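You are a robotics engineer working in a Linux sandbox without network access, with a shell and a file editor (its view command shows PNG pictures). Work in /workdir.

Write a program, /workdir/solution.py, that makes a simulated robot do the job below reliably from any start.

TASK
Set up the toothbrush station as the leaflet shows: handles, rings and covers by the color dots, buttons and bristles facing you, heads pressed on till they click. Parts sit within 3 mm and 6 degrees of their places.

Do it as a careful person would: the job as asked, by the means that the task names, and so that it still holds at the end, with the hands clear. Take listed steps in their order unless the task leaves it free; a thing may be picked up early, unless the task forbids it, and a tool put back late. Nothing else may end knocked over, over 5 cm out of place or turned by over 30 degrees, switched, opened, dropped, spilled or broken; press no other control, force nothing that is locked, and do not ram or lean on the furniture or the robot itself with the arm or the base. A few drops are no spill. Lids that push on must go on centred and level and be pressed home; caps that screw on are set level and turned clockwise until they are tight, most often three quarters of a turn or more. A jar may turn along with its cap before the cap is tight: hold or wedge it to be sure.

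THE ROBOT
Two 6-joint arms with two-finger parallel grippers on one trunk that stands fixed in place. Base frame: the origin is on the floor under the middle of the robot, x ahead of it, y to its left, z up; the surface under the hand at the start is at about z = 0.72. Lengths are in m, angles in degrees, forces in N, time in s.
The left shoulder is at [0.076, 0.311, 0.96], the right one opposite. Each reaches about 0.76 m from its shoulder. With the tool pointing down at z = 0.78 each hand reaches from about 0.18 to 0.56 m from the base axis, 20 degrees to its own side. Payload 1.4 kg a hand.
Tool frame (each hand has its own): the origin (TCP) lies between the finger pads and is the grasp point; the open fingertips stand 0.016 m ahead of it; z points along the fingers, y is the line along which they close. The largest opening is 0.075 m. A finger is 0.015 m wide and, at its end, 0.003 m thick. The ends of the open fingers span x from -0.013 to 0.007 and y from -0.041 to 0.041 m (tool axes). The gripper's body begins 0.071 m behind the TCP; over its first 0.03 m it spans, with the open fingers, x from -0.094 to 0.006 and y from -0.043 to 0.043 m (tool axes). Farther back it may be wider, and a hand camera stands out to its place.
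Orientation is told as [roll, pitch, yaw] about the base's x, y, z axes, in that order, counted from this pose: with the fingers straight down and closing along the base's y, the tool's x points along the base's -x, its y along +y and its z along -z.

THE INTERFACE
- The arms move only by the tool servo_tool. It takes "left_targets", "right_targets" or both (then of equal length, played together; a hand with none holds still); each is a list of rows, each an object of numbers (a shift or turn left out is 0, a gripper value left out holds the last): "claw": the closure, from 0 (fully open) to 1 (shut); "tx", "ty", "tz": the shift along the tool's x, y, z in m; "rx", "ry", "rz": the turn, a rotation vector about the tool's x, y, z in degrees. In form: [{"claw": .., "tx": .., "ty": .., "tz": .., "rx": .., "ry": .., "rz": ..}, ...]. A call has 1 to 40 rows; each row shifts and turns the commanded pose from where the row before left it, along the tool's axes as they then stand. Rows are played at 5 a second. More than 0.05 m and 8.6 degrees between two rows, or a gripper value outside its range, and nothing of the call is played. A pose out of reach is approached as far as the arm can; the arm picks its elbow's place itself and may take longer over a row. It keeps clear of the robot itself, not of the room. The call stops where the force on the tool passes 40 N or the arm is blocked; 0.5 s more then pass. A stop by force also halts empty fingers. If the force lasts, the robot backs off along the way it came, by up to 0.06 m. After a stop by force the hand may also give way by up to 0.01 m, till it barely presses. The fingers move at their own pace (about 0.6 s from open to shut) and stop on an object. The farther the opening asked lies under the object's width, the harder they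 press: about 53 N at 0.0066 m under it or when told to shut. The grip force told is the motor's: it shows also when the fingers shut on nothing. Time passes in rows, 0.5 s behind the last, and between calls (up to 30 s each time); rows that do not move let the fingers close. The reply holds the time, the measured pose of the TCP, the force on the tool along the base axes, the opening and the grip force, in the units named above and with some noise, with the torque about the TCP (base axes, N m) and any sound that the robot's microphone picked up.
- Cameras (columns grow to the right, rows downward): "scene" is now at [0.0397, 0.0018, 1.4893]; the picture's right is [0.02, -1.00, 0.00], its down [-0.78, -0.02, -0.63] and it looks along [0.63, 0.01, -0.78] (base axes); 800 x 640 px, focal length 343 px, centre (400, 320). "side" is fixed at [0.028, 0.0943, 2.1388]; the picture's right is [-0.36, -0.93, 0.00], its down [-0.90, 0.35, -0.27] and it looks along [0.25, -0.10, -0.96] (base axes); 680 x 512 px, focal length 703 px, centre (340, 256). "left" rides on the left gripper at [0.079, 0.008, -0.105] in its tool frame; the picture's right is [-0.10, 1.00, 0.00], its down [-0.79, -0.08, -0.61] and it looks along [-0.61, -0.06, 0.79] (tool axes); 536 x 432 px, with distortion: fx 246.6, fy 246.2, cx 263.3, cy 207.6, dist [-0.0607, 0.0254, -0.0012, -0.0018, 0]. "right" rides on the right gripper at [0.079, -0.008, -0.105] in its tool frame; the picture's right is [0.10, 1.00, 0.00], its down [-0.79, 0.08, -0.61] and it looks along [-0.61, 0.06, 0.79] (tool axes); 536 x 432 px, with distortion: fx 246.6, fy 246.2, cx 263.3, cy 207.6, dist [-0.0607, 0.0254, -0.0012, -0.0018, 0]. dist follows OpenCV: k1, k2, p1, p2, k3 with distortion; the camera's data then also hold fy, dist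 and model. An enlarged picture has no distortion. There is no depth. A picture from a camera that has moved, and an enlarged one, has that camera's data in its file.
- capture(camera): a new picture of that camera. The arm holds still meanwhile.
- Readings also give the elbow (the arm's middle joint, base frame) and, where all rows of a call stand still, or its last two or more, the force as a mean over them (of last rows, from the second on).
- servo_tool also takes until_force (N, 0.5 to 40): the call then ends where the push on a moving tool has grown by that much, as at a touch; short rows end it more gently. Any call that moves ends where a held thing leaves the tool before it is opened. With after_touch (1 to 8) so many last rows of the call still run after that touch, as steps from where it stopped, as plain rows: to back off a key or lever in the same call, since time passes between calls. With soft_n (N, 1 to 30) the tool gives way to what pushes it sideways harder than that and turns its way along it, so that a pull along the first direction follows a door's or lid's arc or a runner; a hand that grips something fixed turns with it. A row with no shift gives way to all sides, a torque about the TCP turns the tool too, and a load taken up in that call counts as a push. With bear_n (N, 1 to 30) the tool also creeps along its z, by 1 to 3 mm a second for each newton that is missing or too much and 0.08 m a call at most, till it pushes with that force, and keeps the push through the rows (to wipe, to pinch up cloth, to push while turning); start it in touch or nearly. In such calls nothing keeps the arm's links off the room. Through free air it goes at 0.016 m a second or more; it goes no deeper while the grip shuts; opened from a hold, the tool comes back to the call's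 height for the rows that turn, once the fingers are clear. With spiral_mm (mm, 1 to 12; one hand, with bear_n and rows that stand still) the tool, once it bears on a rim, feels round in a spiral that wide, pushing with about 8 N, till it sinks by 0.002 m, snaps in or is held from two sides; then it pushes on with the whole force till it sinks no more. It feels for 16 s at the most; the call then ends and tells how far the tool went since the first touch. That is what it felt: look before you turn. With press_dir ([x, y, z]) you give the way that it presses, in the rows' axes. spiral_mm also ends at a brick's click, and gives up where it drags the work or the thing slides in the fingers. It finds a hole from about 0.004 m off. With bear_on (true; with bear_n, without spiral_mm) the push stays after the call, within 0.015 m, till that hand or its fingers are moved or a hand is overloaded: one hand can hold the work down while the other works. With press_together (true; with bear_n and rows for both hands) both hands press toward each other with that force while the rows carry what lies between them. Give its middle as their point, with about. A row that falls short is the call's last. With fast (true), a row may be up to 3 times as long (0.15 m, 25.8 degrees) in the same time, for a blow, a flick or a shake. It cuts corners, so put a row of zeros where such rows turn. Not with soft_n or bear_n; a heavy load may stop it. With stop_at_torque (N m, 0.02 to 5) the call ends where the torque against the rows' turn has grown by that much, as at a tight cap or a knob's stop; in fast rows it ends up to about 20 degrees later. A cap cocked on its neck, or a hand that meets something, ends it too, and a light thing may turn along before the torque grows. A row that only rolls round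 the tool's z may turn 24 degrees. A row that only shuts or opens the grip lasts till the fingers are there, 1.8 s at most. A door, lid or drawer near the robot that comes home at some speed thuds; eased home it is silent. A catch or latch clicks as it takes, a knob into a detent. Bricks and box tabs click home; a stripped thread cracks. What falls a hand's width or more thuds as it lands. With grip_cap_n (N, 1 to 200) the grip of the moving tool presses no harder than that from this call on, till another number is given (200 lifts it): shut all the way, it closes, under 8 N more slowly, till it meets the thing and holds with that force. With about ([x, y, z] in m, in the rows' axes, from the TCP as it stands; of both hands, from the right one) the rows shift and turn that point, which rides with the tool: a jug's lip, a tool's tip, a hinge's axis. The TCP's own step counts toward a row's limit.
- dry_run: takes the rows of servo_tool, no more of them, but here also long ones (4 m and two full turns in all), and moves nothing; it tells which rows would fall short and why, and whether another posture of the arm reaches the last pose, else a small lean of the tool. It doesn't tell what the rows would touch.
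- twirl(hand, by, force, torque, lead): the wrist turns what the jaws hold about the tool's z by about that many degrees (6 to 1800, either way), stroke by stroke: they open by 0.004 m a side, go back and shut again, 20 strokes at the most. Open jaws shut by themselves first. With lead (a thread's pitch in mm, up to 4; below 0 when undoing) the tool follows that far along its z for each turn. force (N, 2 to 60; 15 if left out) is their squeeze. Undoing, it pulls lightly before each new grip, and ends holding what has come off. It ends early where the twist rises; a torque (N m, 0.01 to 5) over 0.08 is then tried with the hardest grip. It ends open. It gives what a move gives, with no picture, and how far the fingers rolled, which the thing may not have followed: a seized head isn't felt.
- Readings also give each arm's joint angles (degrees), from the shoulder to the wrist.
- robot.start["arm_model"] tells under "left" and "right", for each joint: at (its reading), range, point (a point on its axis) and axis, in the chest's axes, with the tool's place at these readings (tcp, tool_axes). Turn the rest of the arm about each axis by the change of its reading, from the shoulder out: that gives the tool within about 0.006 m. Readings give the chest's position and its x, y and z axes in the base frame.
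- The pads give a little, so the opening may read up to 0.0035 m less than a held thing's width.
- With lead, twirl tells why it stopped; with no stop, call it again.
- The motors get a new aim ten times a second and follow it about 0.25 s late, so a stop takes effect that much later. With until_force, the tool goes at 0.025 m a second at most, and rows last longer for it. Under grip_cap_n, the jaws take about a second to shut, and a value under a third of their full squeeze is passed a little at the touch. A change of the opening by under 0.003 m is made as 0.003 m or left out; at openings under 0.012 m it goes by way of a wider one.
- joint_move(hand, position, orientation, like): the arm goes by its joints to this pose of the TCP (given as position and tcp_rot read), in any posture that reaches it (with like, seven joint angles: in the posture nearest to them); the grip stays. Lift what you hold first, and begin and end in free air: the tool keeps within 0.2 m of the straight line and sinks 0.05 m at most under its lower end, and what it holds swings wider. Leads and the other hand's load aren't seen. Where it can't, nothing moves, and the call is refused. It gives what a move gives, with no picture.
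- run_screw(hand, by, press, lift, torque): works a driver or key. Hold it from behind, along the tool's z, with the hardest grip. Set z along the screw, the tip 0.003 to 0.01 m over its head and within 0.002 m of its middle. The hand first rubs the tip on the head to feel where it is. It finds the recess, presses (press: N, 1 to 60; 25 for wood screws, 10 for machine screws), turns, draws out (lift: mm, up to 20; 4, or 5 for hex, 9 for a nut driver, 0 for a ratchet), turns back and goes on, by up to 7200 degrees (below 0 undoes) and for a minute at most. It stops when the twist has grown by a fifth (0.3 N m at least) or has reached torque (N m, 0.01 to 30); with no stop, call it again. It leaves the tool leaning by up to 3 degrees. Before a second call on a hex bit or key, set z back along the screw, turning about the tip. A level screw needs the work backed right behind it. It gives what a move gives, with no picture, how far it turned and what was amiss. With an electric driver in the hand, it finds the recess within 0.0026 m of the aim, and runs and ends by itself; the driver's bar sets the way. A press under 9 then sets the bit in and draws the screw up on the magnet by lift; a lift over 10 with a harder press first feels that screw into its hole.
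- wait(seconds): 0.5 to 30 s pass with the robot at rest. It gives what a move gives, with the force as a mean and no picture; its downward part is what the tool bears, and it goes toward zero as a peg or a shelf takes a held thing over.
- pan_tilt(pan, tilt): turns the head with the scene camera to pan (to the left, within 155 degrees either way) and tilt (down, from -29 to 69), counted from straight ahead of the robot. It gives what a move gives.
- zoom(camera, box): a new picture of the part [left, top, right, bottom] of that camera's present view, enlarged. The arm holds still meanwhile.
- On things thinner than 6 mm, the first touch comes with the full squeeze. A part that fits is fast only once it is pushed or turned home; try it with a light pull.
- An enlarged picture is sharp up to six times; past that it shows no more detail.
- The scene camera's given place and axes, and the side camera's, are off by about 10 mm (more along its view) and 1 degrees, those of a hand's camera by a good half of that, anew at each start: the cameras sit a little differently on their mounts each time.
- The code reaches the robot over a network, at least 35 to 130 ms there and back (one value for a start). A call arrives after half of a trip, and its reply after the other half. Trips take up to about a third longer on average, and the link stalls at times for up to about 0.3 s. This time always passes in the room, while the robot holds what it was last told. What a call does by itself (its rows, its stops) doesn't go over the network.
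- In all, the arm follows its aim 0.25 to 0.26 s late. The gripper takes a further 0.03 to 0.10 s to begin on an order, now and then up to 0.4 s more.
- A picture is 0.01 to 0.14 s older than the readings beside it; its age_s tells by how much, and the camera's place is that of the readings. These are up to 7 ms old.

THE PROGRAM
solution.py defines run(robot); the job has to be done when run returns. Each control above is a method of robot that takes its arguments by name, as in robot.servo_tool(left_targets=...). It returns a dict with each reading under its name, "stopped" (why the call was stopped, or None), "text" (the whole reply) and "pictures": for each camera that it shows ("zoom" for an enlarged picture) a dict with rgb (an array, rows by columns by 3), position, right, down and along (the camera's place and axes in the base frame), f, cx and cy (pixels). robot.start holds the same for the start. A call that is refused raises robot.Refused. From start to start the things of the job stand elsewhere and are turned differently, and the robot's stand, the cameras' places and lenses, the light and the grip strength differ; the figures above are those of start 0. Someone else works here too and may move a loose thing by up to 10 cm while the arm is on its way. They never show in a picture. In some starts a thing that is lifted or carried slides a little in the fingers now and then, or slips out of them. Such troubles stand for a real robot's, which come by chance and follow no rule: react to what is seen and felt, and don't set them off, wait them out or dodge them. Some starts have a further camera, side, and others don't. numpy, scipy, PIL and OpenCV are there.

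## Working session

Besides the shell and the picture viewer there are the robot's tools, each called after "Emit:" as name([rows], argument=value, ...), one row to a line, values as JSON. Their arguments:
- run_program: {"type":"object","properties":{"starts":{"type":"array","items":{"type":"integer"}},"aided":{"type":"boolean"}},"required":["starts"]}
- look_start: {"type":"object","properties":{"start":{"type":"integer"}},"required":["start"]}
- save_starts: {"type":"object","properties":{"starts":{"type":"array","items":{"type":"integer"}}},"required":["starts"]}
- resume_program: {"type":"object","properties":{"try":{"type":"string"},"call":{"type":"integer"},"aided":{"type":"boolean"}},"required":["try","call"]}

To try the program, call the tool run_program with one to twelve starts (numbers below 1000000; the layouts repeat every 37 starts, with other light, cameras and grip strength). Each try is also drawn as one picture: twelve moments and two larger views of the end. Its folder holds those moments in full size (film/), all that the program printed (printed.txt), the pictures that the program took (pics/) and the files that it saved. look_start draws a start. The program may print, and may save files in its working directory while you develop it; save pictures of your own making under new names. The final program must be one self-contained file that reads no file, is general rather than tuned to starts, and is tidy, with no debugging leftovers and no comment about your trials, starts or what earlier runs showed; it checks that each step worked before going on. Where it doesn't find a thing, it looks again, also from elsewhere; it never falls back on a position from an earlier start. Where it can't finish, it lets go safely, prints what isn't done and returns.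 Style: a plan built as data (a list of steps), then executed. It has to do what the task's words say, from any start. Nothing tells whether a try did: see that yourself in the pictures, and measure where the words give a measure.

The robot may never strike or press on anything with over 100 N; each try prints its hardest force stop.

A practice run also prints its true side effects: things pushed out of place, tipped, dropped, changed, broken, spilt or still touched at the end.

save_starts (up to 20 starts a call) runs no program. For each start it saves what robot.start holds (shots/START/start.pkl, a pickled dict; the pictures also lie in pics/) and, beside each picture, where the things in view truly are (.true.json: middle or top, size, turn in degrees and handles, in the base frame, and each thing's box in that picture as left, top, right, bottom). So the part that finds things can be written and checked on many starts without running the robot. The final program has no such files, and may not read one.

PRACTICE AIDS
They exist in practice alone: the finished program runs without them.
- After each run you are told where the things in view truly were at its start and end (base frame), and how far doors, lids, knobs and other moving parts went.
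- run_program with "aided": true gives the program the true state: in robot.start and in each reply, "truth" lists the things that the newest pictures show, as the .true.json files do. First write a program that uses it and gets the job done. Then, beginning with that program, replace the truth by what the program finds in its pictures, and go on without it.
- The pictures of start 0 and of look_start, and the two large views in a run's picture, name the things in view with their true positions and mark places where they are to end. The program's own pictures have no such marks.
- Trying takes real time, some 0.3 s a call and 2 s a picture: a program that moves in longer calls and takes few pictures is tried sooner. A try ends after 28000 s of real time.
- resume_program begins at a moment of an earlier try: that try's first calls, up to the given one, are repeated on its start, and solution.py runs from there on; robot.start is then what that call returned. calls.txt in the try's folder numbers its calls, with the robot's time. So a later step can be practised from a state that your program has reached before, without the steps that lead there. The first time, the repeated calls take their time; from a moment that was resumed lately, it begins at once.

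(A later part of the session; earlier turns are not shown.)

```bash
cd /workdir && cat src/32_kinds.py src/30_shapes.py && cat tmp/rg.py && python tmp/rg.py 030
```

```text
# ---------------------------------------------------------------- the parts

@dataclass(frozen=True)
class Kind:
    """What is known of a kind of part.  Its origin is the middle of its lower end."""

    pieces: object
    solids: tuple
    period: float                       # turn about its axis that changes nothing; 0 if round
    holds: tuple                        # heights at which the pads take it, best first
    squeeze: float
    seat: float = -HOLE_DEPTH           # height of its origin over the station's top or a handle's foot
    gate: float = HOLE_DEPTH            # how far over its seat it has to be lined up
    play: float = 0.6                   # how well it has to be lined up there
    flats: float = 15.0                 # angle between the directions that the fingers may close along
    bites: tuple = (10, 7, 5)           # how far the fingertips may reach past the hold
    pitch: float = 25.0                 # best lean of the fingers from its axis
    weight: float = 0.1
    give: float = 0.0                   # share by which that squeeze flattens it
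    stand: Solid = None                 # the rails or the peg that it is laid out on
    peg: float = 0.0                    # how high that holds it over the mat
    rests: tuple = ("upright", "lying", "leaning")

    @property
    def height(self):
        return max(solid.at[2, 3] + solid.half[2] for solid in self.solids)

    @property
    def hover(self):
        """How far over its seat it is clear of what takes it."""
        return max(self.gate, (SHAFT_TOP - self.seat) * (self.seat > 0)) + 14


SHOULDER_TOP, COLLAR_TOP, SHAFT_TOP = 122.0, 128.5, 146.8
BUTTONS = (58, 95)
ANY_REST = (*Kind.rests, "upside down")
BRUSH_ORDER = ("handle", "ring", "head", "cover")
FRONT_ORDER = ("floss", "tube", "cup", "timer")
KINDS = {
    "handle": Kind(handle_pieces, (rod(13, 0, SHOULDER_TOP), rod(4.5, SHOULDER_TOP, SHAFT_TOP)), 360,
                   (68, 76, 60, 52, 44, 108), 40, pitch=55, weight=0.8,
                   stand=box((10, 85), (-26, 26), (0, 4), slack=7)),
    "tube": Kind(tube_pieces,
                 (rod(14, 0, 40), box((-11, 11), (-18, 18), (40, 66), 8), box((-7, 7), (-20.6, 20.6), (66, 99.5))),
                 180, (48, 56, 36, 12), 13, flats=90, pitch=35, weight=0.3, give=0.078),
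    "cup": Kind(cup_pieces, (rod(20.1, 0, 48),), 0, (41, 33, 12), 10, play=0.5, rests=ANY_REST),
    "floss": Kind(floss_pieces, (box((-7.9, 7.9), (-19.7, 19.7), (0, 49.8)),), 180, (41, 33, 22, 10), 20,
                  play=0.45, flats=90),
    "timer": Kind(timer_pieces, (rod(10, 0, 70),), 0, (66, 56, 46, 35, 24, 14, 4), 18, rests=ANY_REST),
    "cover": Kind(cover_pieces, (rod(12.5, 0, 31),), 0, (19, 25, 12), 14, COLLAR_TOP + 38, 28,
                  play=0.8, rests=ANY_REST),
    "head": Kind(head_pieces, (rod(8, 0, 66),), 360, (18,), 45, COLLAR_TOP, SHAFT_TOP - COLLAR_TOP,
                 pitch=5, stand=rod(3, 0, 15, slack=4)),
    "ring": Kind(ring_pieces, (rod(10, 0, 6),), 0, (3.5,), 14, SHOULDER_TOP, COLLAR_TOP - SHOULDER_TOP,
                 bites=(3.5, 2), pitch=20, stand=rod(5, 0, 14, slack=4), peg=8, rests=("upright", "leaning")),
}


class Part(Frame):
    """One thing to set up.  Its state is "unseen", "loose", "held" or "placed"."""

    def __init__(self, sort, colour=None):
        self.sort, self.colour, self.kind = sort, colour, KINDS[sort]
        super().__init__(pieces=self.kind.pieces(colour), solids=self.kind.solids)
        self.state, self.touched, self.home = "unseen", False, None
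        self.missed = []                # the hand's poses in the failed tries to take it
        self.reluctance = {1: 0, -1: 0}     # an added cost of setting it aside on the left and on the right

    def __str__(self):
        return f"the {self.colour} {self.sort}" if self.colour else f"the {self.sort}"

    def middle(self):
        return apply(self.world(), Z * self.kind.height / 2)

    def spin(self, degrees):
        """Turn the model about its axis; the doubt stays as it lies in the world."""
        both = np.kron(np.eye(2), turn(Z, degrees)[:3, :3])
        self.local, self.covariance = self.local @ turn(Z, degrees), both.T @ self.covariance @ both

    def flatten(self, across=(0, 0, 0)):
        """Shape the model as a grip along one of its own directions does; without one, as it is when free."""
        if self.kind.give:
            narrowing = np.eye(3) - self.kind.give * np.outer(across, across)
            self.pieces = [Piece(piece.colour, piece.points @ narrowing, facing=piece.facing)
                           for piece in self.kind.pieces(self.colour)]

    def lose(self):
        self.flatten()
        self.attach(None)
        self.state = "unseen"

    def movable(self):
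        """Whether it may be set aside: what still waits on its peg or rails had better stay there."""
        return self.state == "loose" and (self.touched or self.kind.stand is None)


MAT_Z, TABLE_Z, HOLE_DEPTH = -30.0, -42.0, 22.0
BRUSH_ROW, DOT_ROW, FRONT_ROW = 30.0, 7.0, -36.0
BRUSH_PLACES = (93.0, 31.0, -31.0, -93.0)
FRONT_PLACES = {"tube": 95.0, "floss": 30.0, "timer": -34.0, "cup": -93.0}
FACING_ROBOT = turn(Y, -90)


def station_pieces():
    pieces = [block("white", (-65, 65), (-130, 130), (-0.1, 0)),
              block("hole", (-64, 64), (-129, 129), (MAT_Z, -1), edges=False)]
    for y in BRUSH_PLACES:
        pieces += [disc("hole", 13.5, shift(BRUSH_ROW, y)), disc("dot", 6, shift(DOT_ROW, y))]
    for kind, radius in (("tube", 14.5), ("timer", 10.5), ("cup", 17.5)):
        pieces.append(disc("hole", radius, shift(FRONT_ROW, FRONT_PLACES[kind])))
    slot = corners((-8.75, 8.75), (-20.75, 20.75), (0,))
    return pieces + [mark("hole", slot, shift(FRONT_ROW, FRONT_PLACES["floss"]))]


def handle_pieces(colour):
    return [lathe(colour, (0, 11.9), (1.1, 13), (2, 13)),
            lathe("white", (2, 13), (26, 13)),
            lathe(colour, (26, 13), (98.5, 13), (120.7, 10.6), (122, 9.8)),
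            lathe("white", (122, 4.2), (128, 4.2), (128.5, 3.7), facets=24),
            lathe("steel", (128.5, 2), (145.5, 2), (146.8, 0.8), facets=16),
            disc("white", 5, shift(-13.55, 0, 84) @ FACING_ROBOT),
            disc("white", 3, shift(-13.55, 0, 68) @ FACING_ROBOT)]


def ring_pieces(colour):
    return [lathe(colour, (0, 9.6), (0.4, 10), (5.6, 10), (6, 9.6)),
            disc("hole", 5.3, shift(z=6)), disc("hole", 5.3, turn(X, 180))]


def rounded_block(xs, ys, zs, radius):
    inner = corners(*[(low + radius, high - radius) for low, high in (xs, ys, zs)])
    outward = unit(corners((-1, 0, 1), (-1, 0, 1), (-1, 0, 1)))
    points = (inner[:, None] + radius * outward).reshape(-1, 3)
    return points[ConvexHull(points).vertices]


def head_pieces(_):
    return [lathe("white", (0, 6.6), (0.7, 7.25), (12.2, 7.25), (20, 6)),
            lathe("white", (20, 6), (47, 3.55)),
            Piece("white", rounded_block((-1, 4.65), (-5.55, 5.55), (44, 66), 2.2)),
            block("bristle", (-7.8, -1), (-3.9, 3.9), (48.2, 63.9))]


def cover_pieces(colour):
    return [lathe(colour, (0, 12.5), (28, 12.5), (31, 10.5)), disc("hole", 9.9, turn(X, 180))]


def tube_pieces(_):
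    waist, crimp = circle(1, 62) * (8.4, 17, 1), circle(1, 99.5) * (0.9, 20.6, 1)
    return [lathe("orange", (0, 13.2), (0.8, 14), (24, 14)), Piece("ivory", np.vstack([circle(13.5, 24), waist])),
            Piece("ivory", np.vstack([waist, crimp])), mark("white", crimp, np.eye(4))]


def floss_pieces(_):
    def section(half_width, z, inset, rise):
        """The seam's width at a height, and the two wide faces, which are set back from it by a bevel."""
        return np.vstack([corners((-7, 7), (-half_width, half_width), (z,)),
                          corners((-8, 8), (inset - half_width, half_width - inset), (z + rise,))])

    body = np.vstack([section(19.85, 0, 1, 1), section(19.85, 36.6, 1, 0)])
    lid = np.vstack([section(19.85, 37.6, 1, 0), section(19.85, 46, 1, -0.4), section(15.85, 50, 0.4, -1)])
    return [Piece("purple", body), block("white", (-8, 8), (-19.85, 19.85), (36.6, 37.6)), Piece("purple", lid)]


def timer_pieces(_):
    return [lathe("red", (0, 9.1), (0.9, 10), (8, 10)), lathe("red", (62, 10), (69.1, 10), (70, 9.1)),
            lathe("sand", (8, 6.65), (20.2, 6.2), (35, 0.8), facets=16)]


def cup_pieces(_):
    return [lathe("teal", (0, 16.5), (0.5, 17), (24, 17)), lathe("teal", (24, 17), (48, 20.1)),
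            disc("hole", 18.55, shift(z=48))]


# Cross-sections of a finger: z, front x, back x, inner y and outer y, counted from the pad.
FINGER = np.array([[15.6, 5, -5, 0, 2.2], [15.2, 6.1, -7.7, 0, 2.76], [-10.5, 5.8, -27.4, 0.47, 7.57],
                   [-30, 6.3, -46.7, 2.1, 14.9], [-45, 6.4, -67, 2.8, 21], [-54, 6.4, -94, 3, 24],
                   [-70, 6.4, -94, 3, 24]])
WIDEST = 75.0


def finger_pieces(side):
    cuts = [corners((front, back), (side * inner, side * outer), (z,)) for z, front, back, inner, outer in FINGER]
    return [Piece("dark", np.vstack(cuts[:3])), Piece("dark", np.vstack(cuts[2:4])),
            Piece("dark", np.vstack(cuts[3:5]), edges=False), Piece("dark", np.vstack(cuts[4:]), edges=False)]


def finger_balls(side):
    rows, z = [], 14.7
    while z > -68:
        front, back, inner, outer = (np.interp(-z, -FINGER[:, 0], column) for column in FINGER[:, 1:].T)
        radius, y = (outer - inner) / 2, side * (outer + inner) / 2
        rows.append(ball_row((front - radius, y, z), (back + radius, y, z), radius * 1.1, max(4, radius * 1.1)))
        z -= max(3.5, radius * 1.1)
    return np.vstack(rows)


def link_pieces():
    """Rough hulls of the links and the gripper's body, which hide things from the cameras."""
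    def hull(*spans):
        return block("dark", *spans, edges=False)
    return [[], [hull((-42, 42), (-48, 48), (-40, 305))], [hull((-102, 30), (-42, 42), (-30, 280))],
            [hull((-96, 48), (-42, 42), (-36, 110))], [hull((-48, 48), (-36, 36), (-36, 50))], [],
            [hull((-95, 7), (-46, 46), (-100, -62)), hull((-95, -12), (-32, 32), (-170, -100)),
             hull((-14, 72), (-12, 12), (-130, -116)), hull((72, 106), (-22, 22), (-135, -108))]]


def link_balls(side):
    """Balls around the forearm, the wrist, and the gripper's body with its camera, by link."""
    body = [ball_row((x, -35, -79.5), (x, 35, -79.5), 10.5, 12) for x in np.linspace(-86, -2, 8)]
    body += [ball_row((-44, 0, -108), (-44, 0, -165), 31, 15), ball_row((-77, -7, -101), (-77, 7, -101), 18),
             ball_row((-14, 5 * side, -122), (72, 5 * side, -122), 7), [[86, 7 * side, -116, 19]]]
    wrist = [ball_row((0, 0, 0), (0, 0, 74), 50), ball_row((-45, 0, 68), (-72, 0, 68), 42, 15)]
    return {2: ball_row((-60, 0, 40), (-60, 0, 245), 44), 3: np.vstack(wrist), 6: np.vstack(body)}


import sys,re; sys.path.insert(0,"/workdir")
from lk import *
import main as m
m.note=lambda *a:0
for d in sorted(sum([glob.glob(f'/workdir/runs/{p}*') for p in sys.argv[1:]],[])):
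    try: t=open(d+'/log.txt').read()
    except OSError: continue
    R=Run(d.split('/')[-1]); R.d=d; R.looks=pickle.load(open(d+'/looks.pkl','rb')); out=[]
    for n in re.findall(r'(\d+) +\d+s lowered \w+ ring',t):
        l=R.at(int(n)); job,S,views=R.load(l); R.redo(l,S,views); p=S.parts[l['parts'][0]]; a=S.arms[l['arm']]
        tips=min(f.points()[:,2].min() for f in a.fingers)
        out.append('%s p%.0f z%.1f tip%.1f'%(p.colour[0],pitch_of(inverse(p.local)) if 0 else angle_between(a.tool.world()[:3,2],-Z),p.world()[2,3]-106.5,tips-100))
    print(d[-11:],' | '.join(out))
30_start102 y p52 z0.2 tip2.9 | y p51 z0.4 tip3.1 | y p52 z0.5 tip3.1 | y p53 z0.6 tip3.2 | y p52 z0.9 tip3.4 | g p30 z-2.3 tip-0.8 | p p29 z-3.3 tip0.5 | b p39 z0.2 tip2.7 | b p37 z-0.6 tip2.1
30_start139 g p31 z-0.1 tip1.4 | g p30 z0.3 tip1.7 | g p31 z-1.0 tip0.5 | y p53 z0.9 tip2.4 | y p52 z-0.2 tip1.6 | b p38 z-2.1 tip0.8 | p p30 z-2.4 tip1.1
030_start14 g p39 z-2.5 tip1.3 | y p20 z-4.0 tip-0.0 | b p23 z0.8 tip0.5 | b p23 z0.3 tip0.1 | b p23 z0.4 tip0.0 | b p24 z0.9 tip0.5 | b p24 z0.2 tip-0.1 | b p24 z1.2 tip0.9 | b p23 z0.1 tip-0.2 | p p40 z-1.1 tip1.5
030_start28 g p30 z-1.5 tip1.8 | y p48 z-0.1 tip3.1 | y p48 z-2.1 tip1.2 | b p38 z-3.1 tip1.0 | p p30 z-2.4 tip1.0
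030_start51 g p39 z-2.5 tip0.9 | y p21 z-1.9 tip-0.3 | p p40 z-1.5 tip1.2 | b p18 z-2.3 tip3.0
030_start65 y p51 z0.5 tip2.0 | y p52 z0.7 tip2.7 | g p30 z-2.3 tip2.3 | p p30 z-2.3 tip2.0 | b p39 z-0.3 tip2.3 | b p38 z-0.2 tip2.2 | b p37 z-0.1 tip2.1 | b p37 z-0.9 tip1.4
```

```bash
cd /workdir && cat src/50_arm.py src/90_plan.py
```

```text
# ---------------------------------------------------------------- one arm

ROW_SHIFT, ROW_TURN, ROWS_PER_CALL = 48.0, 8.2, 40
LEVERS = np.radians([430, 450, 380, 260, 200, 110])     # mm at the hand for a degree of each joint
STIFFNESS = np.radians([80, 80, 80, 10, 10, 10]) * 1000     # N mm per degree

HIDDEN_GIVE = 0.1       # what a joint yields beyond its reading, as a share of its command's lead

# Friction holds a joint still while its command lies within a band, in degrees.  The band widens
# and sags with the lever of the hand's weight about the joint.
HAND_WEIGHT_AT = np.array([-30, 0, -100])
FRICTION = np.array([0.47, 0.0, 0.78, 0.82, 0.88, 0.76])
FRICTION_PER_LEVER = np.array([0, 3.25, 1.3, 4.3, 4.3, 4.3]) / 1000
SAG_PER_LEVER = np.array([0, 0.5, 0.6, 0.4, 0.4, 0.4]) / 1000

# A one-row pulse of its command moves a joint by a share of what lies somewhat beyond that band.
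PULSE_EXTRA = np.array([0.06, 0.12, 0.15, 0.24, 0.3, 0.29])
PULSE_SHARE = np.array([0.44, 0.75, 0.63, 0.46, 0.48, 0.53])
PULSE_SCATTER = np.array([0.16, 0.35, 0.25, 0.11, 0.08, 0.06])

# What the readings leave out: the base's shift and turn, lasting and passing joint offsets.
ERROR_SIZES = np.array([14, 14, 14, 0.8, 0.8, 1.2] + [0.6, 0.6, 0.6, 3, 3, 3] + [0.25, 0.25, 0.25, 0.5, 0.5, 0.4])
PASSING = slice(12, 18)


def camera_pose(picture):
    axes = np.c_[picture["right"], picture["down"], picture["along"]]
    left, _, right = np.linalg.svd(axes)
    return pose(left @ right, 1000 * np.asarray(picture["position"]))


def tool_reading(reply, name):
    roll, pitch, yaw = reply[name + "_tcp_rot"]
    place = shift(*1000 * np.asarray(reply[name + "_position"]))
    return place @ turn(Z, yaw) @ turn(Y, pitch) @ turn(X, roll) @ FINGERS_DOWN


def span(a, b):
    """Roughly how far the hand travels between two postures."""
    return norm((a - b) * LEVERS)


class Arm:
    """Where an arm truly is, as far as pictures have shown, and how to make it go elsewhere."""

    def __init__(self, robot, name):
        self.robot, self.name, self.side = robot, name, SIDES[name]
        self.base = np.eye(4)
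        self.error, self.covariance = np.zeros(len(ERROR_SIZES)), np.diag(ERROR_SIZES ** 2)
        self.lag, self.pulse_lag = np.zeros((2, 6)), np.array([-PULSE_EXTRA, PULSE_EXTRA])
        self.links = [Frame(pieces=pieces) for pieces in link_pieces()]
        self.tool = self.links[-1]
        self.fingers = [Frame(parent=self.tool, pieces=finger_pieces(side)) for side in (1, -1)]
        self.link_bunches = {link: in_bunches(balls) for link, balls in link_balls(self.side).items()}
        self.finger_bunches = [in_bunches(finger_balls(side)) for side in (1, -1)]
        self.held, self.way_back, self.sounds = None, None, []
        self.command = tool_reading(robot.start, name)
        self.joints = solve_joints(self.side, self.command)
        self.absorb(robot.start)
        self.lens = robot.capture(camera=name)["pictures"][name]
        self.camera = Frame(inverse(self.reading) @ camera_pose(self.lens), self.tool)

    def links_at(self, joints, error=None):
        error = self.error if error is None else error
        base = from_twist(error[:6]) @ self.base
        return [base @ link for link in link_poses(self.side, joints + error[6:12] + error[PASSING])]

    def tool_at(self, joints, error=None):
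        return self.links_at(joints, error)[-1]

    def joints_for(self, tool):
        base = from_twist(self.error[:6]) @ self.base
        return solve_joints(self.side, inverse(base) @ tool) - self.error[6:12] - self.error[PASSING]

    def error_slope(self):
        back = inverse(self.tool_at(self.joints))
        return np.array([to_twist(back @ self.tool_at(self.joints, self.error + step)) * 100
                         for step in np.eye(len(self.error)) / 100]).T

    def refresh(self):
        for frame, link in zip(self.links, self.links_at(self.joints)):
            frame.local = link
        for finger, side in zip(self.fingers, (1, -1)):
            finger.local = shift(y=side * self.opening / 2)
        slope = self.error_slope()
        self.tool.covariance = slope @ self.covariance @ slope.T

    def absorb(self, reply):
        """Take in new readings; the farther the arm went, the less its passing errors are known."""
        self.reply = reply
        self.sounds.append(reply.get("heard") or "")
        self.reading = tool_reading(reply, self.name)
        self.opening = 1000 * reply[self.name + "_grip_width"]
        before, self.joints = self.joints, solve_joints(self.side, self.reading)
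        kept = np.ones(len(self.error))
        kept[PASSING] = np.exp(-0.01 - span(before, self.joints) / 500)
        self.error = self.error * kept
        self.covariance = self.covariance * np.outer(kept, kept) + np.diag((1 - kept ** 2) * ERROR_SIZES ** 2)
        self.refresh()

    def learn(self):
        """Take what a fit has found out about the tool's pose into the arm's errors."""
        slope = self.error_slope()
        before = slope @ self.covariance @ slope.T
        gain = self.covariance @ slope.T @ np.linalg.inv(before)
        for _ in range(3):
            self.error = self.error + gain @ to_twist(inverse(self.tool_at(self.joints)) @ self.tool.local)
        self.covariance = self.covariance - gain @ (before - self.tool.covariance) @ gain.T
        self.refresh()

    def rows_to(self, targets):
        rows, last = [], self.command
        for target in targets:
            step = to_twist(inverse(last) @ target)
            count = int(max(norm(step[:3]) / ROW_SHIFT, norm(step[3:]) / ROW_TURN)) + 1
            stops = [between(last, target, share) for share in np.linspace(0, 1, count + 1)]
            for start, end in zip(stops, stops[1:]):
                values = to_twist(inverse(start) @ end) / (1000, 1000, 1000, 1, 1, 1)
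                rows.append((dict(zip(("tx", "ty", "tz", "rx", "ry", "rz"), values.tolist())), end))
            last = target
        return rows

    def play(self, commands, opening=None, **options):
        """Send a list of joint commands, one for each row."""
        rows = self.rows_to(link_poses(self.side, commands)[-1])
        if opening is not None:
            rows[0][0]["claw"] = float(np.clip(1 - opening / WIDEST, 0, 1))
        calls = -(-len(rows) // ROWS_PER_CALL)
        for indices in np.array_split(np.arange(len(rows)), calls):
            try:
                reply = self.robot.servo_tool(**{self.name + "_targets": [rows[i][0] for i in indices]}, **options)
                self.command = rows[indices[-1]][1]
                self.absorb(reply)
                reasons = [reply["stopped"]] + [reply[key] for key in reply if "out of reach" in key]
            except self.robot.Refused as refusal:
                reasons = [f"refused, {refusal}"]
            if any(reasons):
                self.relax()
                raise Trouble(f"the {self.name} arm stopped: {next(filter(None, reasons))}")

    def relax(self, stopped=True):
        """Command the arm to be where it is.  A stop has done nearly that, should this be refused."""
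        here = self.reading
        if stopped:
            self.command = here
        keys = ("position", "tcp_rot", "joint angles")
        position, orientation, like = (self.reply[f"{self.name}_{key}"] for key in keys)
        with suppress(self.robot.Refused):
            self.absorb(self.robot.joint_move(hand=self.name, position=position, orientation=orientation, like=like))
            self.command = here

    def commanded(self):
        return solve_joints(self.side, self.command)

    def levers(self, joints, point):
        """How far a point of the tool rises for a radian of each joint."""
        tools = link_poses(self.side, joints[..., None, :] + np.eye(7, 6) / 100)[-1]
        heights = apply(tools, point)[..., 2]
        return np.degrees(heights[..., :6] - heights[..., 6:]) * 100

    def band(self, joints):
        """The least and the greatest lead of their commands at which the joints stand still."""
        levers = self.levers(joints, HAND_WEIGHT_AT)
        middle, half = SAG_PER_LEVER * levers, FRICTION + FRICTION_PER_LEVER * abs(levers)
        if self.held is not None:
            centre = apply(self.held.local, Z * self.held.kind.height / 2)
            middle += self.held.kind.weight * self.levers(joints, centre) / STIFFNESS
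        return np.array([middle - half + self.lag[0], middle + half + self.lag[1]])

    def neutral(self, joints):
        return joints + self.band(joints).mean(0)

    def rest(self):
        self.play([self.neutral(self.joints)] * 2)

    def grip(self, opening, **options):
        self.play([self.commanded()], opening, **options)

    def follow(self, path, free=False):
        """Go through postures, one a row, leading each joint by as much as it trails.

        How much that is, is learned from the moves that end in free air.
        """
        steps = np.diff(np.vstack([self.joints, path]), axis=0)
        forward, band = (1 + np.tanh(steps / 0.04)) / 2, self.band(path)
        leading = path + band[0] * (1 - forward) + band[1] * forward
        commands = np.vstack([leading, leading[-1], self.neutral(path[-1])])
        self.play(np.where(steps.any(0), commands, self.commanded()))
        note("data", "follow", self, steps[-4:], leading[-1], path[-1], free)
        sure = free & (abs(steps[-4:].sum(0)) > 1.2)
        for way, moved in enumerate((steps[-1] < -0.1, steps[-1] > 0.1)):
            self.lag[way] += 0.15 * (sure & moved) * np.clip(path[-1] - self.joints, -0.4, 0.4)

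    def nudge(self, change):
        """Move some joints by up to a degree, by a pulse of their command."""
        before, chosen, ways = self.joints, change != 0, ((change > 0).astype(int), np.arange(6))
        pulse = before + (self.band(before) + self.pulse_lag)[ways] + change / PULSE_SHARE
        after = self.neutral(before + change)
        self.play(np.where(chosen, [pulse, after, after], self.commanded()))
        note("data", "nudge", self, before, pulse, change)
        self.pulse_lag[ways] += chosen * np.clip(0.35 * (before + change - self.joints) / PULSE_SHARE, -0.25, 0.25)
        self.pulse_lag = np.clip(self.pulse_lag, -1.5, 1.5)

    def motions(self, local):
        """The twist of a frame on the tool, in its own axes, for a degree of each joint."""
        back, moved = inverse(self.tool_at(self.joints) @ local), self.tool_at(self.joints + np.eye(6) / 100)
        return np.array([to_twist(back @ tool @ local) * 100 for tool in moved]).T

    def settle(self, local, goal, weights, rounds=6):
        """Bring a frame on the tool to a goal, by nudging the joints that spoil least.

        The weights (6x6) turn the frame's offset from the goal into errors that may be up to 1.
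        Returns how many nudges it took.
        """
        for done in range(rounds):
            errors = weights @ to_twist(inverse(goal) @ self.tool.world() @ local)
            slope, options = weights @ self.motions(local), []
            for chosen in product((0, 1), repeat=6):
                columns = slope * chosen
                change = -np.linalg.solve(columns.T @ columns + 0.2 * np.eye(6), columns.T @ errors)
                left = np.r_[errors + slope @ change, 0.4 * change, (columns * PULSE_SCATTER).ravel()]
                options.append((left @ left + 0.03 * sum(chosen), change))
            expected, change = min(options, key=lambda option: option[0])
            note("settle", errors, change)
            if errors @ errors < max(1, 1.25 * expected):
                return done
            self.nudge(change / max(1, abs(change).max()))
        return rounds

    def sink(self, local, level):
        """Lower a frame on the tool to a level by the shoulder alone, which keeps it on a known arc."""
        for extra in (0.1, 0.4, 0.7):
            missing = (self.tool.world() @ local)[2, 3] - level
            if missing > 1.2:
                change = extra - missing / np.radians(self.levers(self.joints, local[:3, 3])[1])
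                self.follow(self.joints + np.outer(np.linspace(0, change, 4)[1:], np.eye(6)[1]))

    def pushing(self, joints, local, force):
        """The command that makes a frame on the tool, in a posture, push along its own -z with a force."""
        lead = -(1 + HIDDEN_GIVE) * force * np.degrees(self.motions(local)[2]) / STIFFNESS
        low, high = self.band(joints)
        return joints + (low + high) / 2 + (high - low) / 2 * np.tanh(2 * lead) + lead

    def load(self):
        if self.held is not None:
            return in_bunches(np.vstack([solid.moved(self.held.local).balls() for solid in self.held.solids]))

    def gaps(self, joints, solids, opening=None, load=None):
        """How near the arm, and what it carries (bunches in the tool's frame), come to the solids."""
        links = self.links_at(np.nan_to_num(joints))
        half = np.asarray(self.opening if opening is None else opening) / 2
        placed = [(links[link], bunches) for link, bunches in self.link_bunches.items()]
        placed += [(links[-1] @ shift(y=side * half), bunches) for side, bunches in zip((1, -1), self.finger_bunches)]
        if load is not None:
            placed.append((links[-1], load))
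        return clearance(placed, solids)

    def sight(self, tools, solids):
        """How near the solids come to the camera's line of sight to the fingers, for poses of the tool."""
        eye = self.camera.local[:3, 3]
        return clearance([(tools, in_bunches(ball_row(0.2 * eye, 0.85 * eye, 6)))], solids)

    def trunk(self):
        """The robot's own body, as this arm has to keep clear of it."""
        solids = [box((-300, 162), (-424, 424), (500, 853), slack=-5), box((-300, 30), (-70, 70), (850, 1600))]
        solids += [rod(62, 850, 1000).moved(shift(62, 300 * side)) for side in (1, -1)]
        return [solid.moved(from_twist(self.error[:6]) @ self.base) for solid in solids]

    def solids(self):
        """The arm as an obstacle for the other one."""
        boxes = [(link, *np.c_[piece.points.min(0), piece.points.max(0)])
                 for link in self.links for piece in link.pieces]
        boxes += [(self.tool, (-70, 8), (-60, 60), (-62, 16)), (self.tool, (66, 110), (-28, 28), (-142, -98))]
        return [box(xs, ys, zs, slack=-8).moved(link.world()) for link, xs, ys, zs in boxes]


# ---------------------------------------------------------------- the plan

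MOVES_PER_STEP, CHECK_ROUNDS, PASSES = 6, 3, 2
MISHAPS = (Trouble, ArithmeticError, LookupError, ValueError, cv2.error)


@contextmanager
def attempt(job, subject):
    """Whatever goes wrong inside is told, and the hands are taken clear."""
    try:
        yield
    except MISHAPS as trouble:
        print(f"Working on {subject}: {trouble}.")
        note("trouble", trouble)
        job.recover()


@dataclass
class Move:
    """A step: bring a part to its home, or without one, set it aside."""

    part: Part
    home: Place = None

    def carry_out(self, job):
        part, home = self.part, self.home
        for _ in range(MOVES_PER_STEP):
            if part.state == "placed" or home and any(below.state != "placed" for below in home.stack):
                return
            with attempt(job, part):
                if job.advance(part, home) and home is None:
                    return


@dataclass
class Check:
    """A step: with the hands clear, look the parts over and put right those that need it."""

    parts: list

    def carry_out(self, job):
        for rounds_left in reversed(range(CHECK_ROUNDS + 1)):
            clear_away(job)
            amiss = []
            with attempt(job, "the check"):
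                amiss = [part for part in self.parts if part.state == "placed" and not job.review(part)]
            if not amiss or not rounds_left:
                return
            for part in amiss:
                if part.state == "placed":
                    with attempt(job, part):
                        job.straighten(part)
                Move(part, part.home).carry_out(job)


def clear_away(job):
    """Put down whatever is still held and take the hands clear."""
    for arm in job.scene.arms:
        for _ in range(3):
            with attempt(job, f"the {arm.name} hand"):
                if arm.held:
                    job.put(arm)
                job.park(arm)


def assign_homes(scene, parts):
    """Handles go by their dots, and the rest of each brush onto its handle; the others have their holes."""
    heads = sorted(parts["head"], key=lambda head: head.local[1, 3])
    for head, colour in zip(heads, sorted(scene.dots, key=scene.dots.get)):
        head.colour = colour
    stacks = dict.fromkeys(scene.dots, ())
    for part in (part for sort in BRUSH_ORDER for part in parts[sort]):
        stack = stacks[part.colour]
        at = (0, 0) if stack else (BRUSH_ROW, scene.dots[part.colour])
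        part.home, stacks[part.colour] = Place(shift(*at, part.kind.seat), stack), (*stack, part)
    for part in (part for sort in FRONT_ORDER for part in parts[sort]):
        part.home = Place(shift(FRONT_ROW, FRONT_PLACES[part.sort], part.kind.seat))


def make_plan(scene):
    """The leaflet's steps in order; ahead of them, setting aside what the brushes would hem in."""
    outer_first = sorted(scene.parts, key=lambda part: -abs(part.local[1, 3]))
    parts = {sort: [part for part in outer_first if part.sort == sort] for sort in KINDS}
    assign_homes(scene, parts)
    front = [part for sort in FRONT_ORDER for part in parts[sort]]
    for part in front:
        rate_sides(scene, part)

    def moves(some):
        """A move for each part, and a second turn for any that isn't in place when the others are."""
        return 2 * [Move(part, part.home) for part in some]

    return [*(Move(part) for part in front if would_be_hemmed_in(scene, part)),
            *moves(parts["handle"]), Check(parts["handle"]),
            *moves(parts["ring"]),
            *moves(parts["head"]), Check(parts["handle"]),
            *moves(parts["cover"]), Check(parts["handle"] + parts["cover"]),
            *moves(front), Check(parts["handle"] + parts["cover"] + front)]


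def run(robot):
    job = Job(robot)
    try:
        job.prepare()
    except Trouble as trouble:
        print(f"Nothing is done: {trouble}.")
        return
    plan = make_plan(job.scene)
    for _ in range(PASSES):
        for step in plan:
            step.carry_out(job)
        missing = [part for part in job.scene.parts if part.state != "placed"]
        if not missing:
            break
        plan = [step for step in plan[:-1] if isinstance(step, Move) and step.home] + plan[-1:]
    print(f"Not in place: {', '.join(map(str, missing))}." if missing else "The station is set up.")
```

```bash
cd /workdir && cat tmp/solution_rings.py tmp/solution_dev.py devrun.py build.py && grep -h "gripped.*ring" runs/030_*/log.txt | head -30; ls runs | tail -8
```

```text
import sys; sys.path.insert(0,'/workdir')
import devrun
m=devrun.m; full=m.make_plan
def short(scene):
    plan=full(scene); n=next(i for i,s in enumerate(plan) if isinstance(s,m.Move) and s.part.sort=='head')
    return plan[:n]+[m.Check([])]
m.make_plan=short
def run(robot): devrun.whole(robot)
import sys; sys.path.insert(0,'/workdir')
import devrun
def run(robot): devrun.whole(robot)
"""dev: logging around main.py"""
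import re,sys,os,time,pickle,traceback,resource; sys.path.insert(0,'/workdir')
import importlib.util
def _load(path):
    spec=importlib.util.spec_from_file_location('main',path); mod=importlib.util.module_from_spec(spec); sys.modules['main']=mod; spec.loader.exec_module(mod); return mod
import main as m
from main import *
np.set_printoptions(suppress=True,linewidth=220,precision=1)
class Spy:
    def __init__(s,robot,n=0): s.robot=robot; s.start=robot.start; s.Refused=robot.Refused; s.n=n; s.t=0; s.truth={}; s.log=[]; s.pics={}
    def __getattr__(s,name):
        if name.startswith('__'): raise AttributeError(name)
        f=getattr(s.robot,name)
        def call(**kw):
            try: r=f(**kw)
            except s.Refused as e: s.n+=1; print(f'{s.n:4d} {s.t:5.0f}s REFUSED',name,str(e)[:200]); raise
            s.n+=1; s.t=r.get('time_s',s.t)
            s.last=r.pop('truth',[]) or []
            for t in s.last: s.truth[t['name']]=dict(t,n=s.n)
            if name=='zoom':
                os.makedirs('raw',exist_ok=True); cv2.imwrite(f'raw/{s.n:04d}.jpg',r['pictures']['zoom']['rgb'][...,::-1],[cv2.IMWRITE_JPEG_QUALITY,95,cv2.IMWRITE_JPEG_SAMPLING_FACTOR,cv2.IMWRITE_JPEG_SAMPLING_FACTOR_444])
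            if r.get('heard') or r.get('stopped'): print(f'{s.n:4d} {s.t:5.0f}s EVENT heard:',r.get('heard'),'stopped:',r.get('stopped'),'widths',r.get('left_grip_width'),r.get('right_grip_width'))
            odd=[k for k in r if not re.match(r'(left|right)_|time_s|chest|head pan|stopped|text|pictures|heard|truth|taken|\d\.\d\d times|(left|right) joints allow',k)]
            if odd: print(f'{s.n:4d} {s.t:5.0f}s EVENT odd:',[(k,r[k]) for k in odd])
            s.log.append((s.n,name,{k:v for k,v in kw.items() if 'targets' not in k},{k:v for k,v in r.items() if k not in('pictures','text')}))
            return r
        return call
G=dict(spy=None,job=None,out=None,data=[],looks=[])
_print=print
def print(*a): _print(*a,file=G['out'],flush=True)
def f(x):
    if isinstance(x,np.ndarray): return np.array2string(x,precision=1,floatmode='fixed').replace('  ',' ').replace('[ ','[')
    if isinstance(x,(float,np.floating)): return '%.1f'%x
    if isinstance(x,Arm): return x.name
    if isinstance(x,Part): return str(x)[4:]
    return str(x)
def nm(b,S=None):
    S=S or G['job'].scene
    return f(b) if isinstance(b,Part) else 'st' if b is S.station else 'mat' if b is S.mat else 'tool' if any(b is a.tool for a in S.arms) else '?'
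ARM=('error','covariance','lag','pulse_lag','command','joints','opening','reading','way_back')
def snapshot(S):
    holders=[None]+[a.tool for a in S.arms]+S.parts
    return pickle.loads(pickle.dumps(dict(base=S.base,head=S.head.local,leaflet=S.leaflet.local,dots=S.dots,gains=S.gains,stands=[(x.local,x.solids[0].__dict__) for x in S.stands],
        lenses={k:{**{a:b for a,b in v.items() if a!='rgb'},'shape':v['rgb'].shape} for k,v in S.lenses.items()},
        arms=[dict({k:getattr(a,k) for k in ARM},camera=a.camera.local,held=S.parts.index(a.held) if a.held else None,reply={k:v for k,v in a.reply.items() if k not in('pictures','text')}) for a in S.arms],
        parts=[(p.colour,p.state,p.touched,[h is p.parent for h in holders].index(True),p.local,p.covariance) for p in S.parts])))
class Still:
    Refused=KeyError
    def __init__(s,start): s.start=start
    def capture(s,camera): return {'pictures':{camera:s.start['pictures'][camera]}}
def restore(d,robot=None):
    job=Job(Still(pickle.load(open('/workdir/shots/0/start.pkl','rb')))); S=job.scene; S.robot=robot
    S.head.local,S.leaflet.local,S.dots,S.gains=d['head'],d['leaflet'],d['dots'],d['gains']; S.stands=[Frame(l,solids=[Solid(**x)]) for l,x in d['stands']]
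    S.lenses={k:dict(v,rgb=np.zeros(v['shape'],np.uint8)) for k,v in d['lenses'].items()}
    holders=[None]+[a.tool for a in S.arms]+S.parts
    for p,(c,st,t,par,l,cov) in zip(S.parts,d['parts']): p.colour,p.state,p.touched,p.parent,p.local,p.covariance=c,st,t,holders[par],l,cov
    for a,x in zip(S.arms,d['arms']):
        for k in ARM: setattr(a,k,x[k])
        a.camera.local,a.held,a.reply,a.robot=x['camera'],None if x['held'] is None else S.parts[x['held']],x['reply'],robot
    for a in S.arms:
        if a.held: a.held.flatten(a.held.local[1,:3])
    S.stand_at(d['base']); return job
def record(kind,S,views,**more):
    spy=G['spy']; cams={id(c):k for k,c in S.cameras.items()}
    G['looks'].append(dict(more,kind=kind,n=spy.n,views=[(v.n,cams[id(v.frame)],v.focal,v.centre) for v in views],state=snapshot(S),truth=dict(spy.truth)))
def note(tag,*a):
    spy=G['spy']; head=f'{spy.n:4d} {spy.t:5.0f}s'
    if not isinstance(tag,str): return
    if tag=='looking':
        S,arm,views,parts,marks,reach=a; record('look',S,views,arm=S.arms.index(arm),parts=[S.parts.index(p) for p in parts],marks=[S.parts.index(p) for p in marks],reach=reach)
    elif tag=='look':
        views,targets,bodies,shares,free,before=a
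        txt=' '.join(f'{nm(b)} {s:.2f}/{l:.0f}' for b,(s,l) in shares.items() if l>15 or b in free)
        txt+=' | '+' '.join(f'{nm(fr)} {f(to_twist(inverse(b[0])@fr.local))}' for fr,b in zip(free,before))
        print(head,'  look',txt)
    elif tag=='survey':
        S,views,gone,missing=a
        if missing:
            record('survey',S,views,missing=[S.parts.index(p) for p in missing])
            if len(missing)<15: print(head,'SURVEY','; '.join(f(p)+(f' gone from {apply((gone[p][0].world() if gone[p][0] else np.eye(4))@gone[p][1],Z*p.kind.height/2).round()}' if p in gone else '')+(f' at {p.middle().round()} tilt {angle_between(p.local[:3,2],Z):.0f}' if p.state!='unseen' else ' UNSEEN') for p in missing))
    elif tag=='settle': print(head,'    settle',f(a[0]),np.round(a[1],2).tolist())
    elif tag=='camera': print(head,'camera',a[0].name,f(to_twist(inverse(a[0].camera.local)@MOUNT(a[0]))),[round(float(s),2) for d in a[1] for s,_ in d.values()])
    elif tag=='parts':
        print(head,'base',f(to_twist(inverse(a[0].base))),'parts','; '.join(f'{f(p)} '+(f'{p.middle().round().astype(int).tolist()}'+(f' tilt {angle_between(p.local[:3,2],Z):.0f}' if p.local[2,2]<.99 else '') if p.state!='unseen' else 'UNSEEN') for p in a[0].parts if not p.kind.stand or p.state=='unseen'))
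    elif tag=='grasp':
        p,g,b=a; h=g.hold
        print(head,'GRASP',f(p),'NONE' if h is None else g.arm.name+' cost %.1f pitch %.0f side %.0f z %.0f open %.0f'%(g.cost,pitch_of(h),np.degrees(np.arctan2(-h[0,1],h[1,1])),h[2,3],g.opening),f'BLOCKED by {b}' if b else '','cpu %.0f'%time.process_time())
    elif tag=='data': G['data'].append((spy.n,a[0],a[1].name,a[1].held and a[1].held.sort,a[1].held and a[1].held.local,a[1].joints.copy(),*a[2:]))
    elif tag=='trouble': print(head,'TROUBLE',a[0],'' if isinstance(a[0],Trouble) else traceback.format_exc())
    elif tag=='placed': print(head,tag,*[f(x) for x in a]); truth(a[0])
    else: print(head,tag,*[f(x) for x in a])
def MOUNT(arm):
    s=G['spy'].start; return inverse(tool_reading(s,arm.name))@camera_pose(s['pictures'][arm.name]) if arm.name in s.get('pictures',{}) else arm.camera.local
def save(label=''):
    job,spy=G['job'],G['spy']; os.makedirs('states',exist_ok=True)
    pickle.dump(snapshot(job.scene),open(f'states/{spy.n:04d}.pkl','wb')); print(f'{spy.n:4d} {spy.t:5.0f}s == saved',label)
def begin(robot,state=None):
    pickle.dump({k:v for k,v in robot.start.items() if k!='pictures'},open('start.pkl','wb'))
    G['out']=open('log.txt','w'); m.note=note; spy=G['spy']=Spy(robot,int(os.path.basename(state)[:4]) if state else 0)
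    vo=Scene.view_of
    def view_of(s,c,p): v=vo(s,c,p); v.n=spy.n; return v
    Scene.view_of=view_of
    job=G['job']=restore(pickle.load(open(state,'rb')),spy) if state else Job(spy)
    return job
def end():
    pickle.dump(G['data'],open('data.pkl','wb')); pickle.dump(G['looks'],open('looks.pkl','wb'))
    pickle.dump(G['spy'].log,open('calls.pkl','wb')); print('cpu %.0f mem %.0f'%(time.process_time(),resource.getrusage(0).ru_maxrss/1e3))
def truth(part):
    for t in G['spy'].last+[t for t in G['spy'].truth.values() if t['n']>G['spy'].n-2 and t['n']<G['spy'].n]:
        n=t['name']
        if (part.sort=='head' and 'brush head' in n or part.sort!='head' and part.sort in n and (part.colour or '') in n) and norm(np.array(t['centre'])*1e3-apply(inverse(G['job'].scene.base),part.middle()))<45: print('      truth',n,t['centre'],t['yaw'],t['tilt']); break
def heads():
    S=G['job'].scene; spy=G['spy']; out=[]
    if not spy.truth: return
    for p in S.parts:
        if p.sort=='head' and p.state=='placed':
            S.picture('scene',p.points(),2); c=apply(inverse(S.base),p.middle())
            L=[t for t in spy.last if 'brush head' in t['name'] and norm(np.array(t['centre'])*1e3-c)<30]; H=[t for t in spy.last if 'handle' in t['name'] and p.colour in t['name']]
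            out.append(f"{p.colour} {L[0]['yaw']+90 if L else '?'} (handle {H[0]['yaw']+90 if H else '?'}; believed {heading_of(p.world()):.0f} {heading_of(p.parent.world()):.0f})")
    print('HEADS','; '.join(out))
def final():
    S=G['job'].scene; spy=G['spy']; T={}
    if not spy.truth: return
    for y in BRUSH_PLACES:
        S.picture('scene',np.array([[BRUSH_ROW,y,135.]]))
        for t in spy.last: T[t['name'],round(t['centre'][1]*20) if 'head' in t['name'] and 'brush head' in t['name'] else 0]=t
    S.picture('scene',S.station.points())
    for t in spy.last: T.setdefault((t['name'],0),t) if 'brush head' not in t['name'] else 0
    print('FINAL','; '.join(f"{n.split()[0]} {n.split()[-1]} z{t['centre'][2]*1e3:.0f} y{t['yaw']+90:.0f} t{t['tilt']}" for (n,_),t in sorted(T.items(),key=lambda kv:kv[0][0].split()[-1])))
def is_start(robot,ns):
    return any(os.path.exists(f'/workdir/shots/{n}/start.pkl') and abs(np.subtract(*[r['left_position']+r['right_position'] for r in (pickle.load(open(f'/workdir/shots/{n}/start.pkl','rb')),robot.start)])).max()<.002 for n in ns)
def twist(job):
    """turn the handles wrong on purpose, then let the check put them right"""
    H=[p for p in job.scene.parts if p.sort=='handle']; print('TWIST')
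    for p,by in zip(H,(7,-7,9,-9)):
        job.askew=lambda h:(9,by)
        with attempt(job,p): job.straighten(p)
    del job.askew; clear_away(job); final()
    Check(H+[p for p in job.scene.parts if p.sort=='cover']).carry_out(job); final()
def whole(robot,state=None,extra=None):
    """main.run with logging; with a state it goes on from there"""
    job=begin(robot,state); m.Job=lambda r:job
    if state: job.prepare=lambda:None
    co,cc=Move.carry_out,Check.carry_out
    def carry_out(step,j):
        if step.part.state!='placed': save(f(step.part)+(' aside' if step.home is None else ''))
        co(step,j)
    def check(step,j):
        save('check'); cc(step,j)
        if [p for p in j.scene.parts if p.sort=='head' and p.state=='placed'] and not [p for p in j.scene.parts if p.sort=='cover' and p.touched]: heads()
    Move.carry_out=carry_out; Check.carry_out=check; m.print=lambda t: None if t.startswith('Working') else _print(t)
    try: m.run(G['spy']); final(); extra and extra(job)
    except Exception: print(traceback.format_exc()); _print('CRASH',traceback.format_exc()[-400:])
    finally: end()
"""dev: joins src/*.py into main.py; final.py is the same without the notes"""
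import glob,re
s=''.join(open(f).read() for f in sorted(glob.glob('/workdir/src/*.py'))).rstrip()+'\n'
open('/workdir/main.py','w').write(s)
s=re.sub(r'def note\(.*?\n\n\n','',s,flags=re.S,count=1)
s=re.sub(r'(?m)^ *note\(.*\n','',s)
assert 'note(' not in s
open('/workdir/final.py','w').write(s); compile(s,'final.py','exec')
 344   474s gripped yellow ring 18.1 10.9
 483   608s gripped green ring 18.4 10.6
 517   646s gripped pink ring 18.1 10.4
 591   747s gripped blue ring 18.9 9.4
 344   468s gripped green ring 18.3 10.1
 420   549s gripped yellow ring 17.9 15.9
 527   678s gripped blue ring 18.7 16.0
 577   736s gripped pink ring 17.9 12.1
 248   331s gripped green ring 18.1 9.8
 301   392s gripped yellow ring 18.1 8.0
 337   429s gripped blue ring 18.4 13.7
 466   558s gripped pink ring 18.1 11.7
 280   348s gripped green ring 18.2 9.2
 323   396s gripped yellow ring 18.0 14.6
 434   523s gripped blue ring 18.7 15.8
 475   568s gripped pink ring 18.0 13.4
 233   314s gripped green ring 18.0 14.1
 272   361s gripped yellow ring 18.4 9.8
 315   410s gripped pink ring 17.7 11.7
 355   456s gripped blue ring 18.1 13.7
 297   410s gripped yellow ring 17.8 10.1
 400   519s gripped green ring 17.8 14.9
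 442   561s gripped pink ring 18.1 12.3
 512   653s gripped blue ring 18.9 15.5
029_start30
029_start31
030_start102
030_start139
030_start14
030_start28
030_start51
030_start65
```

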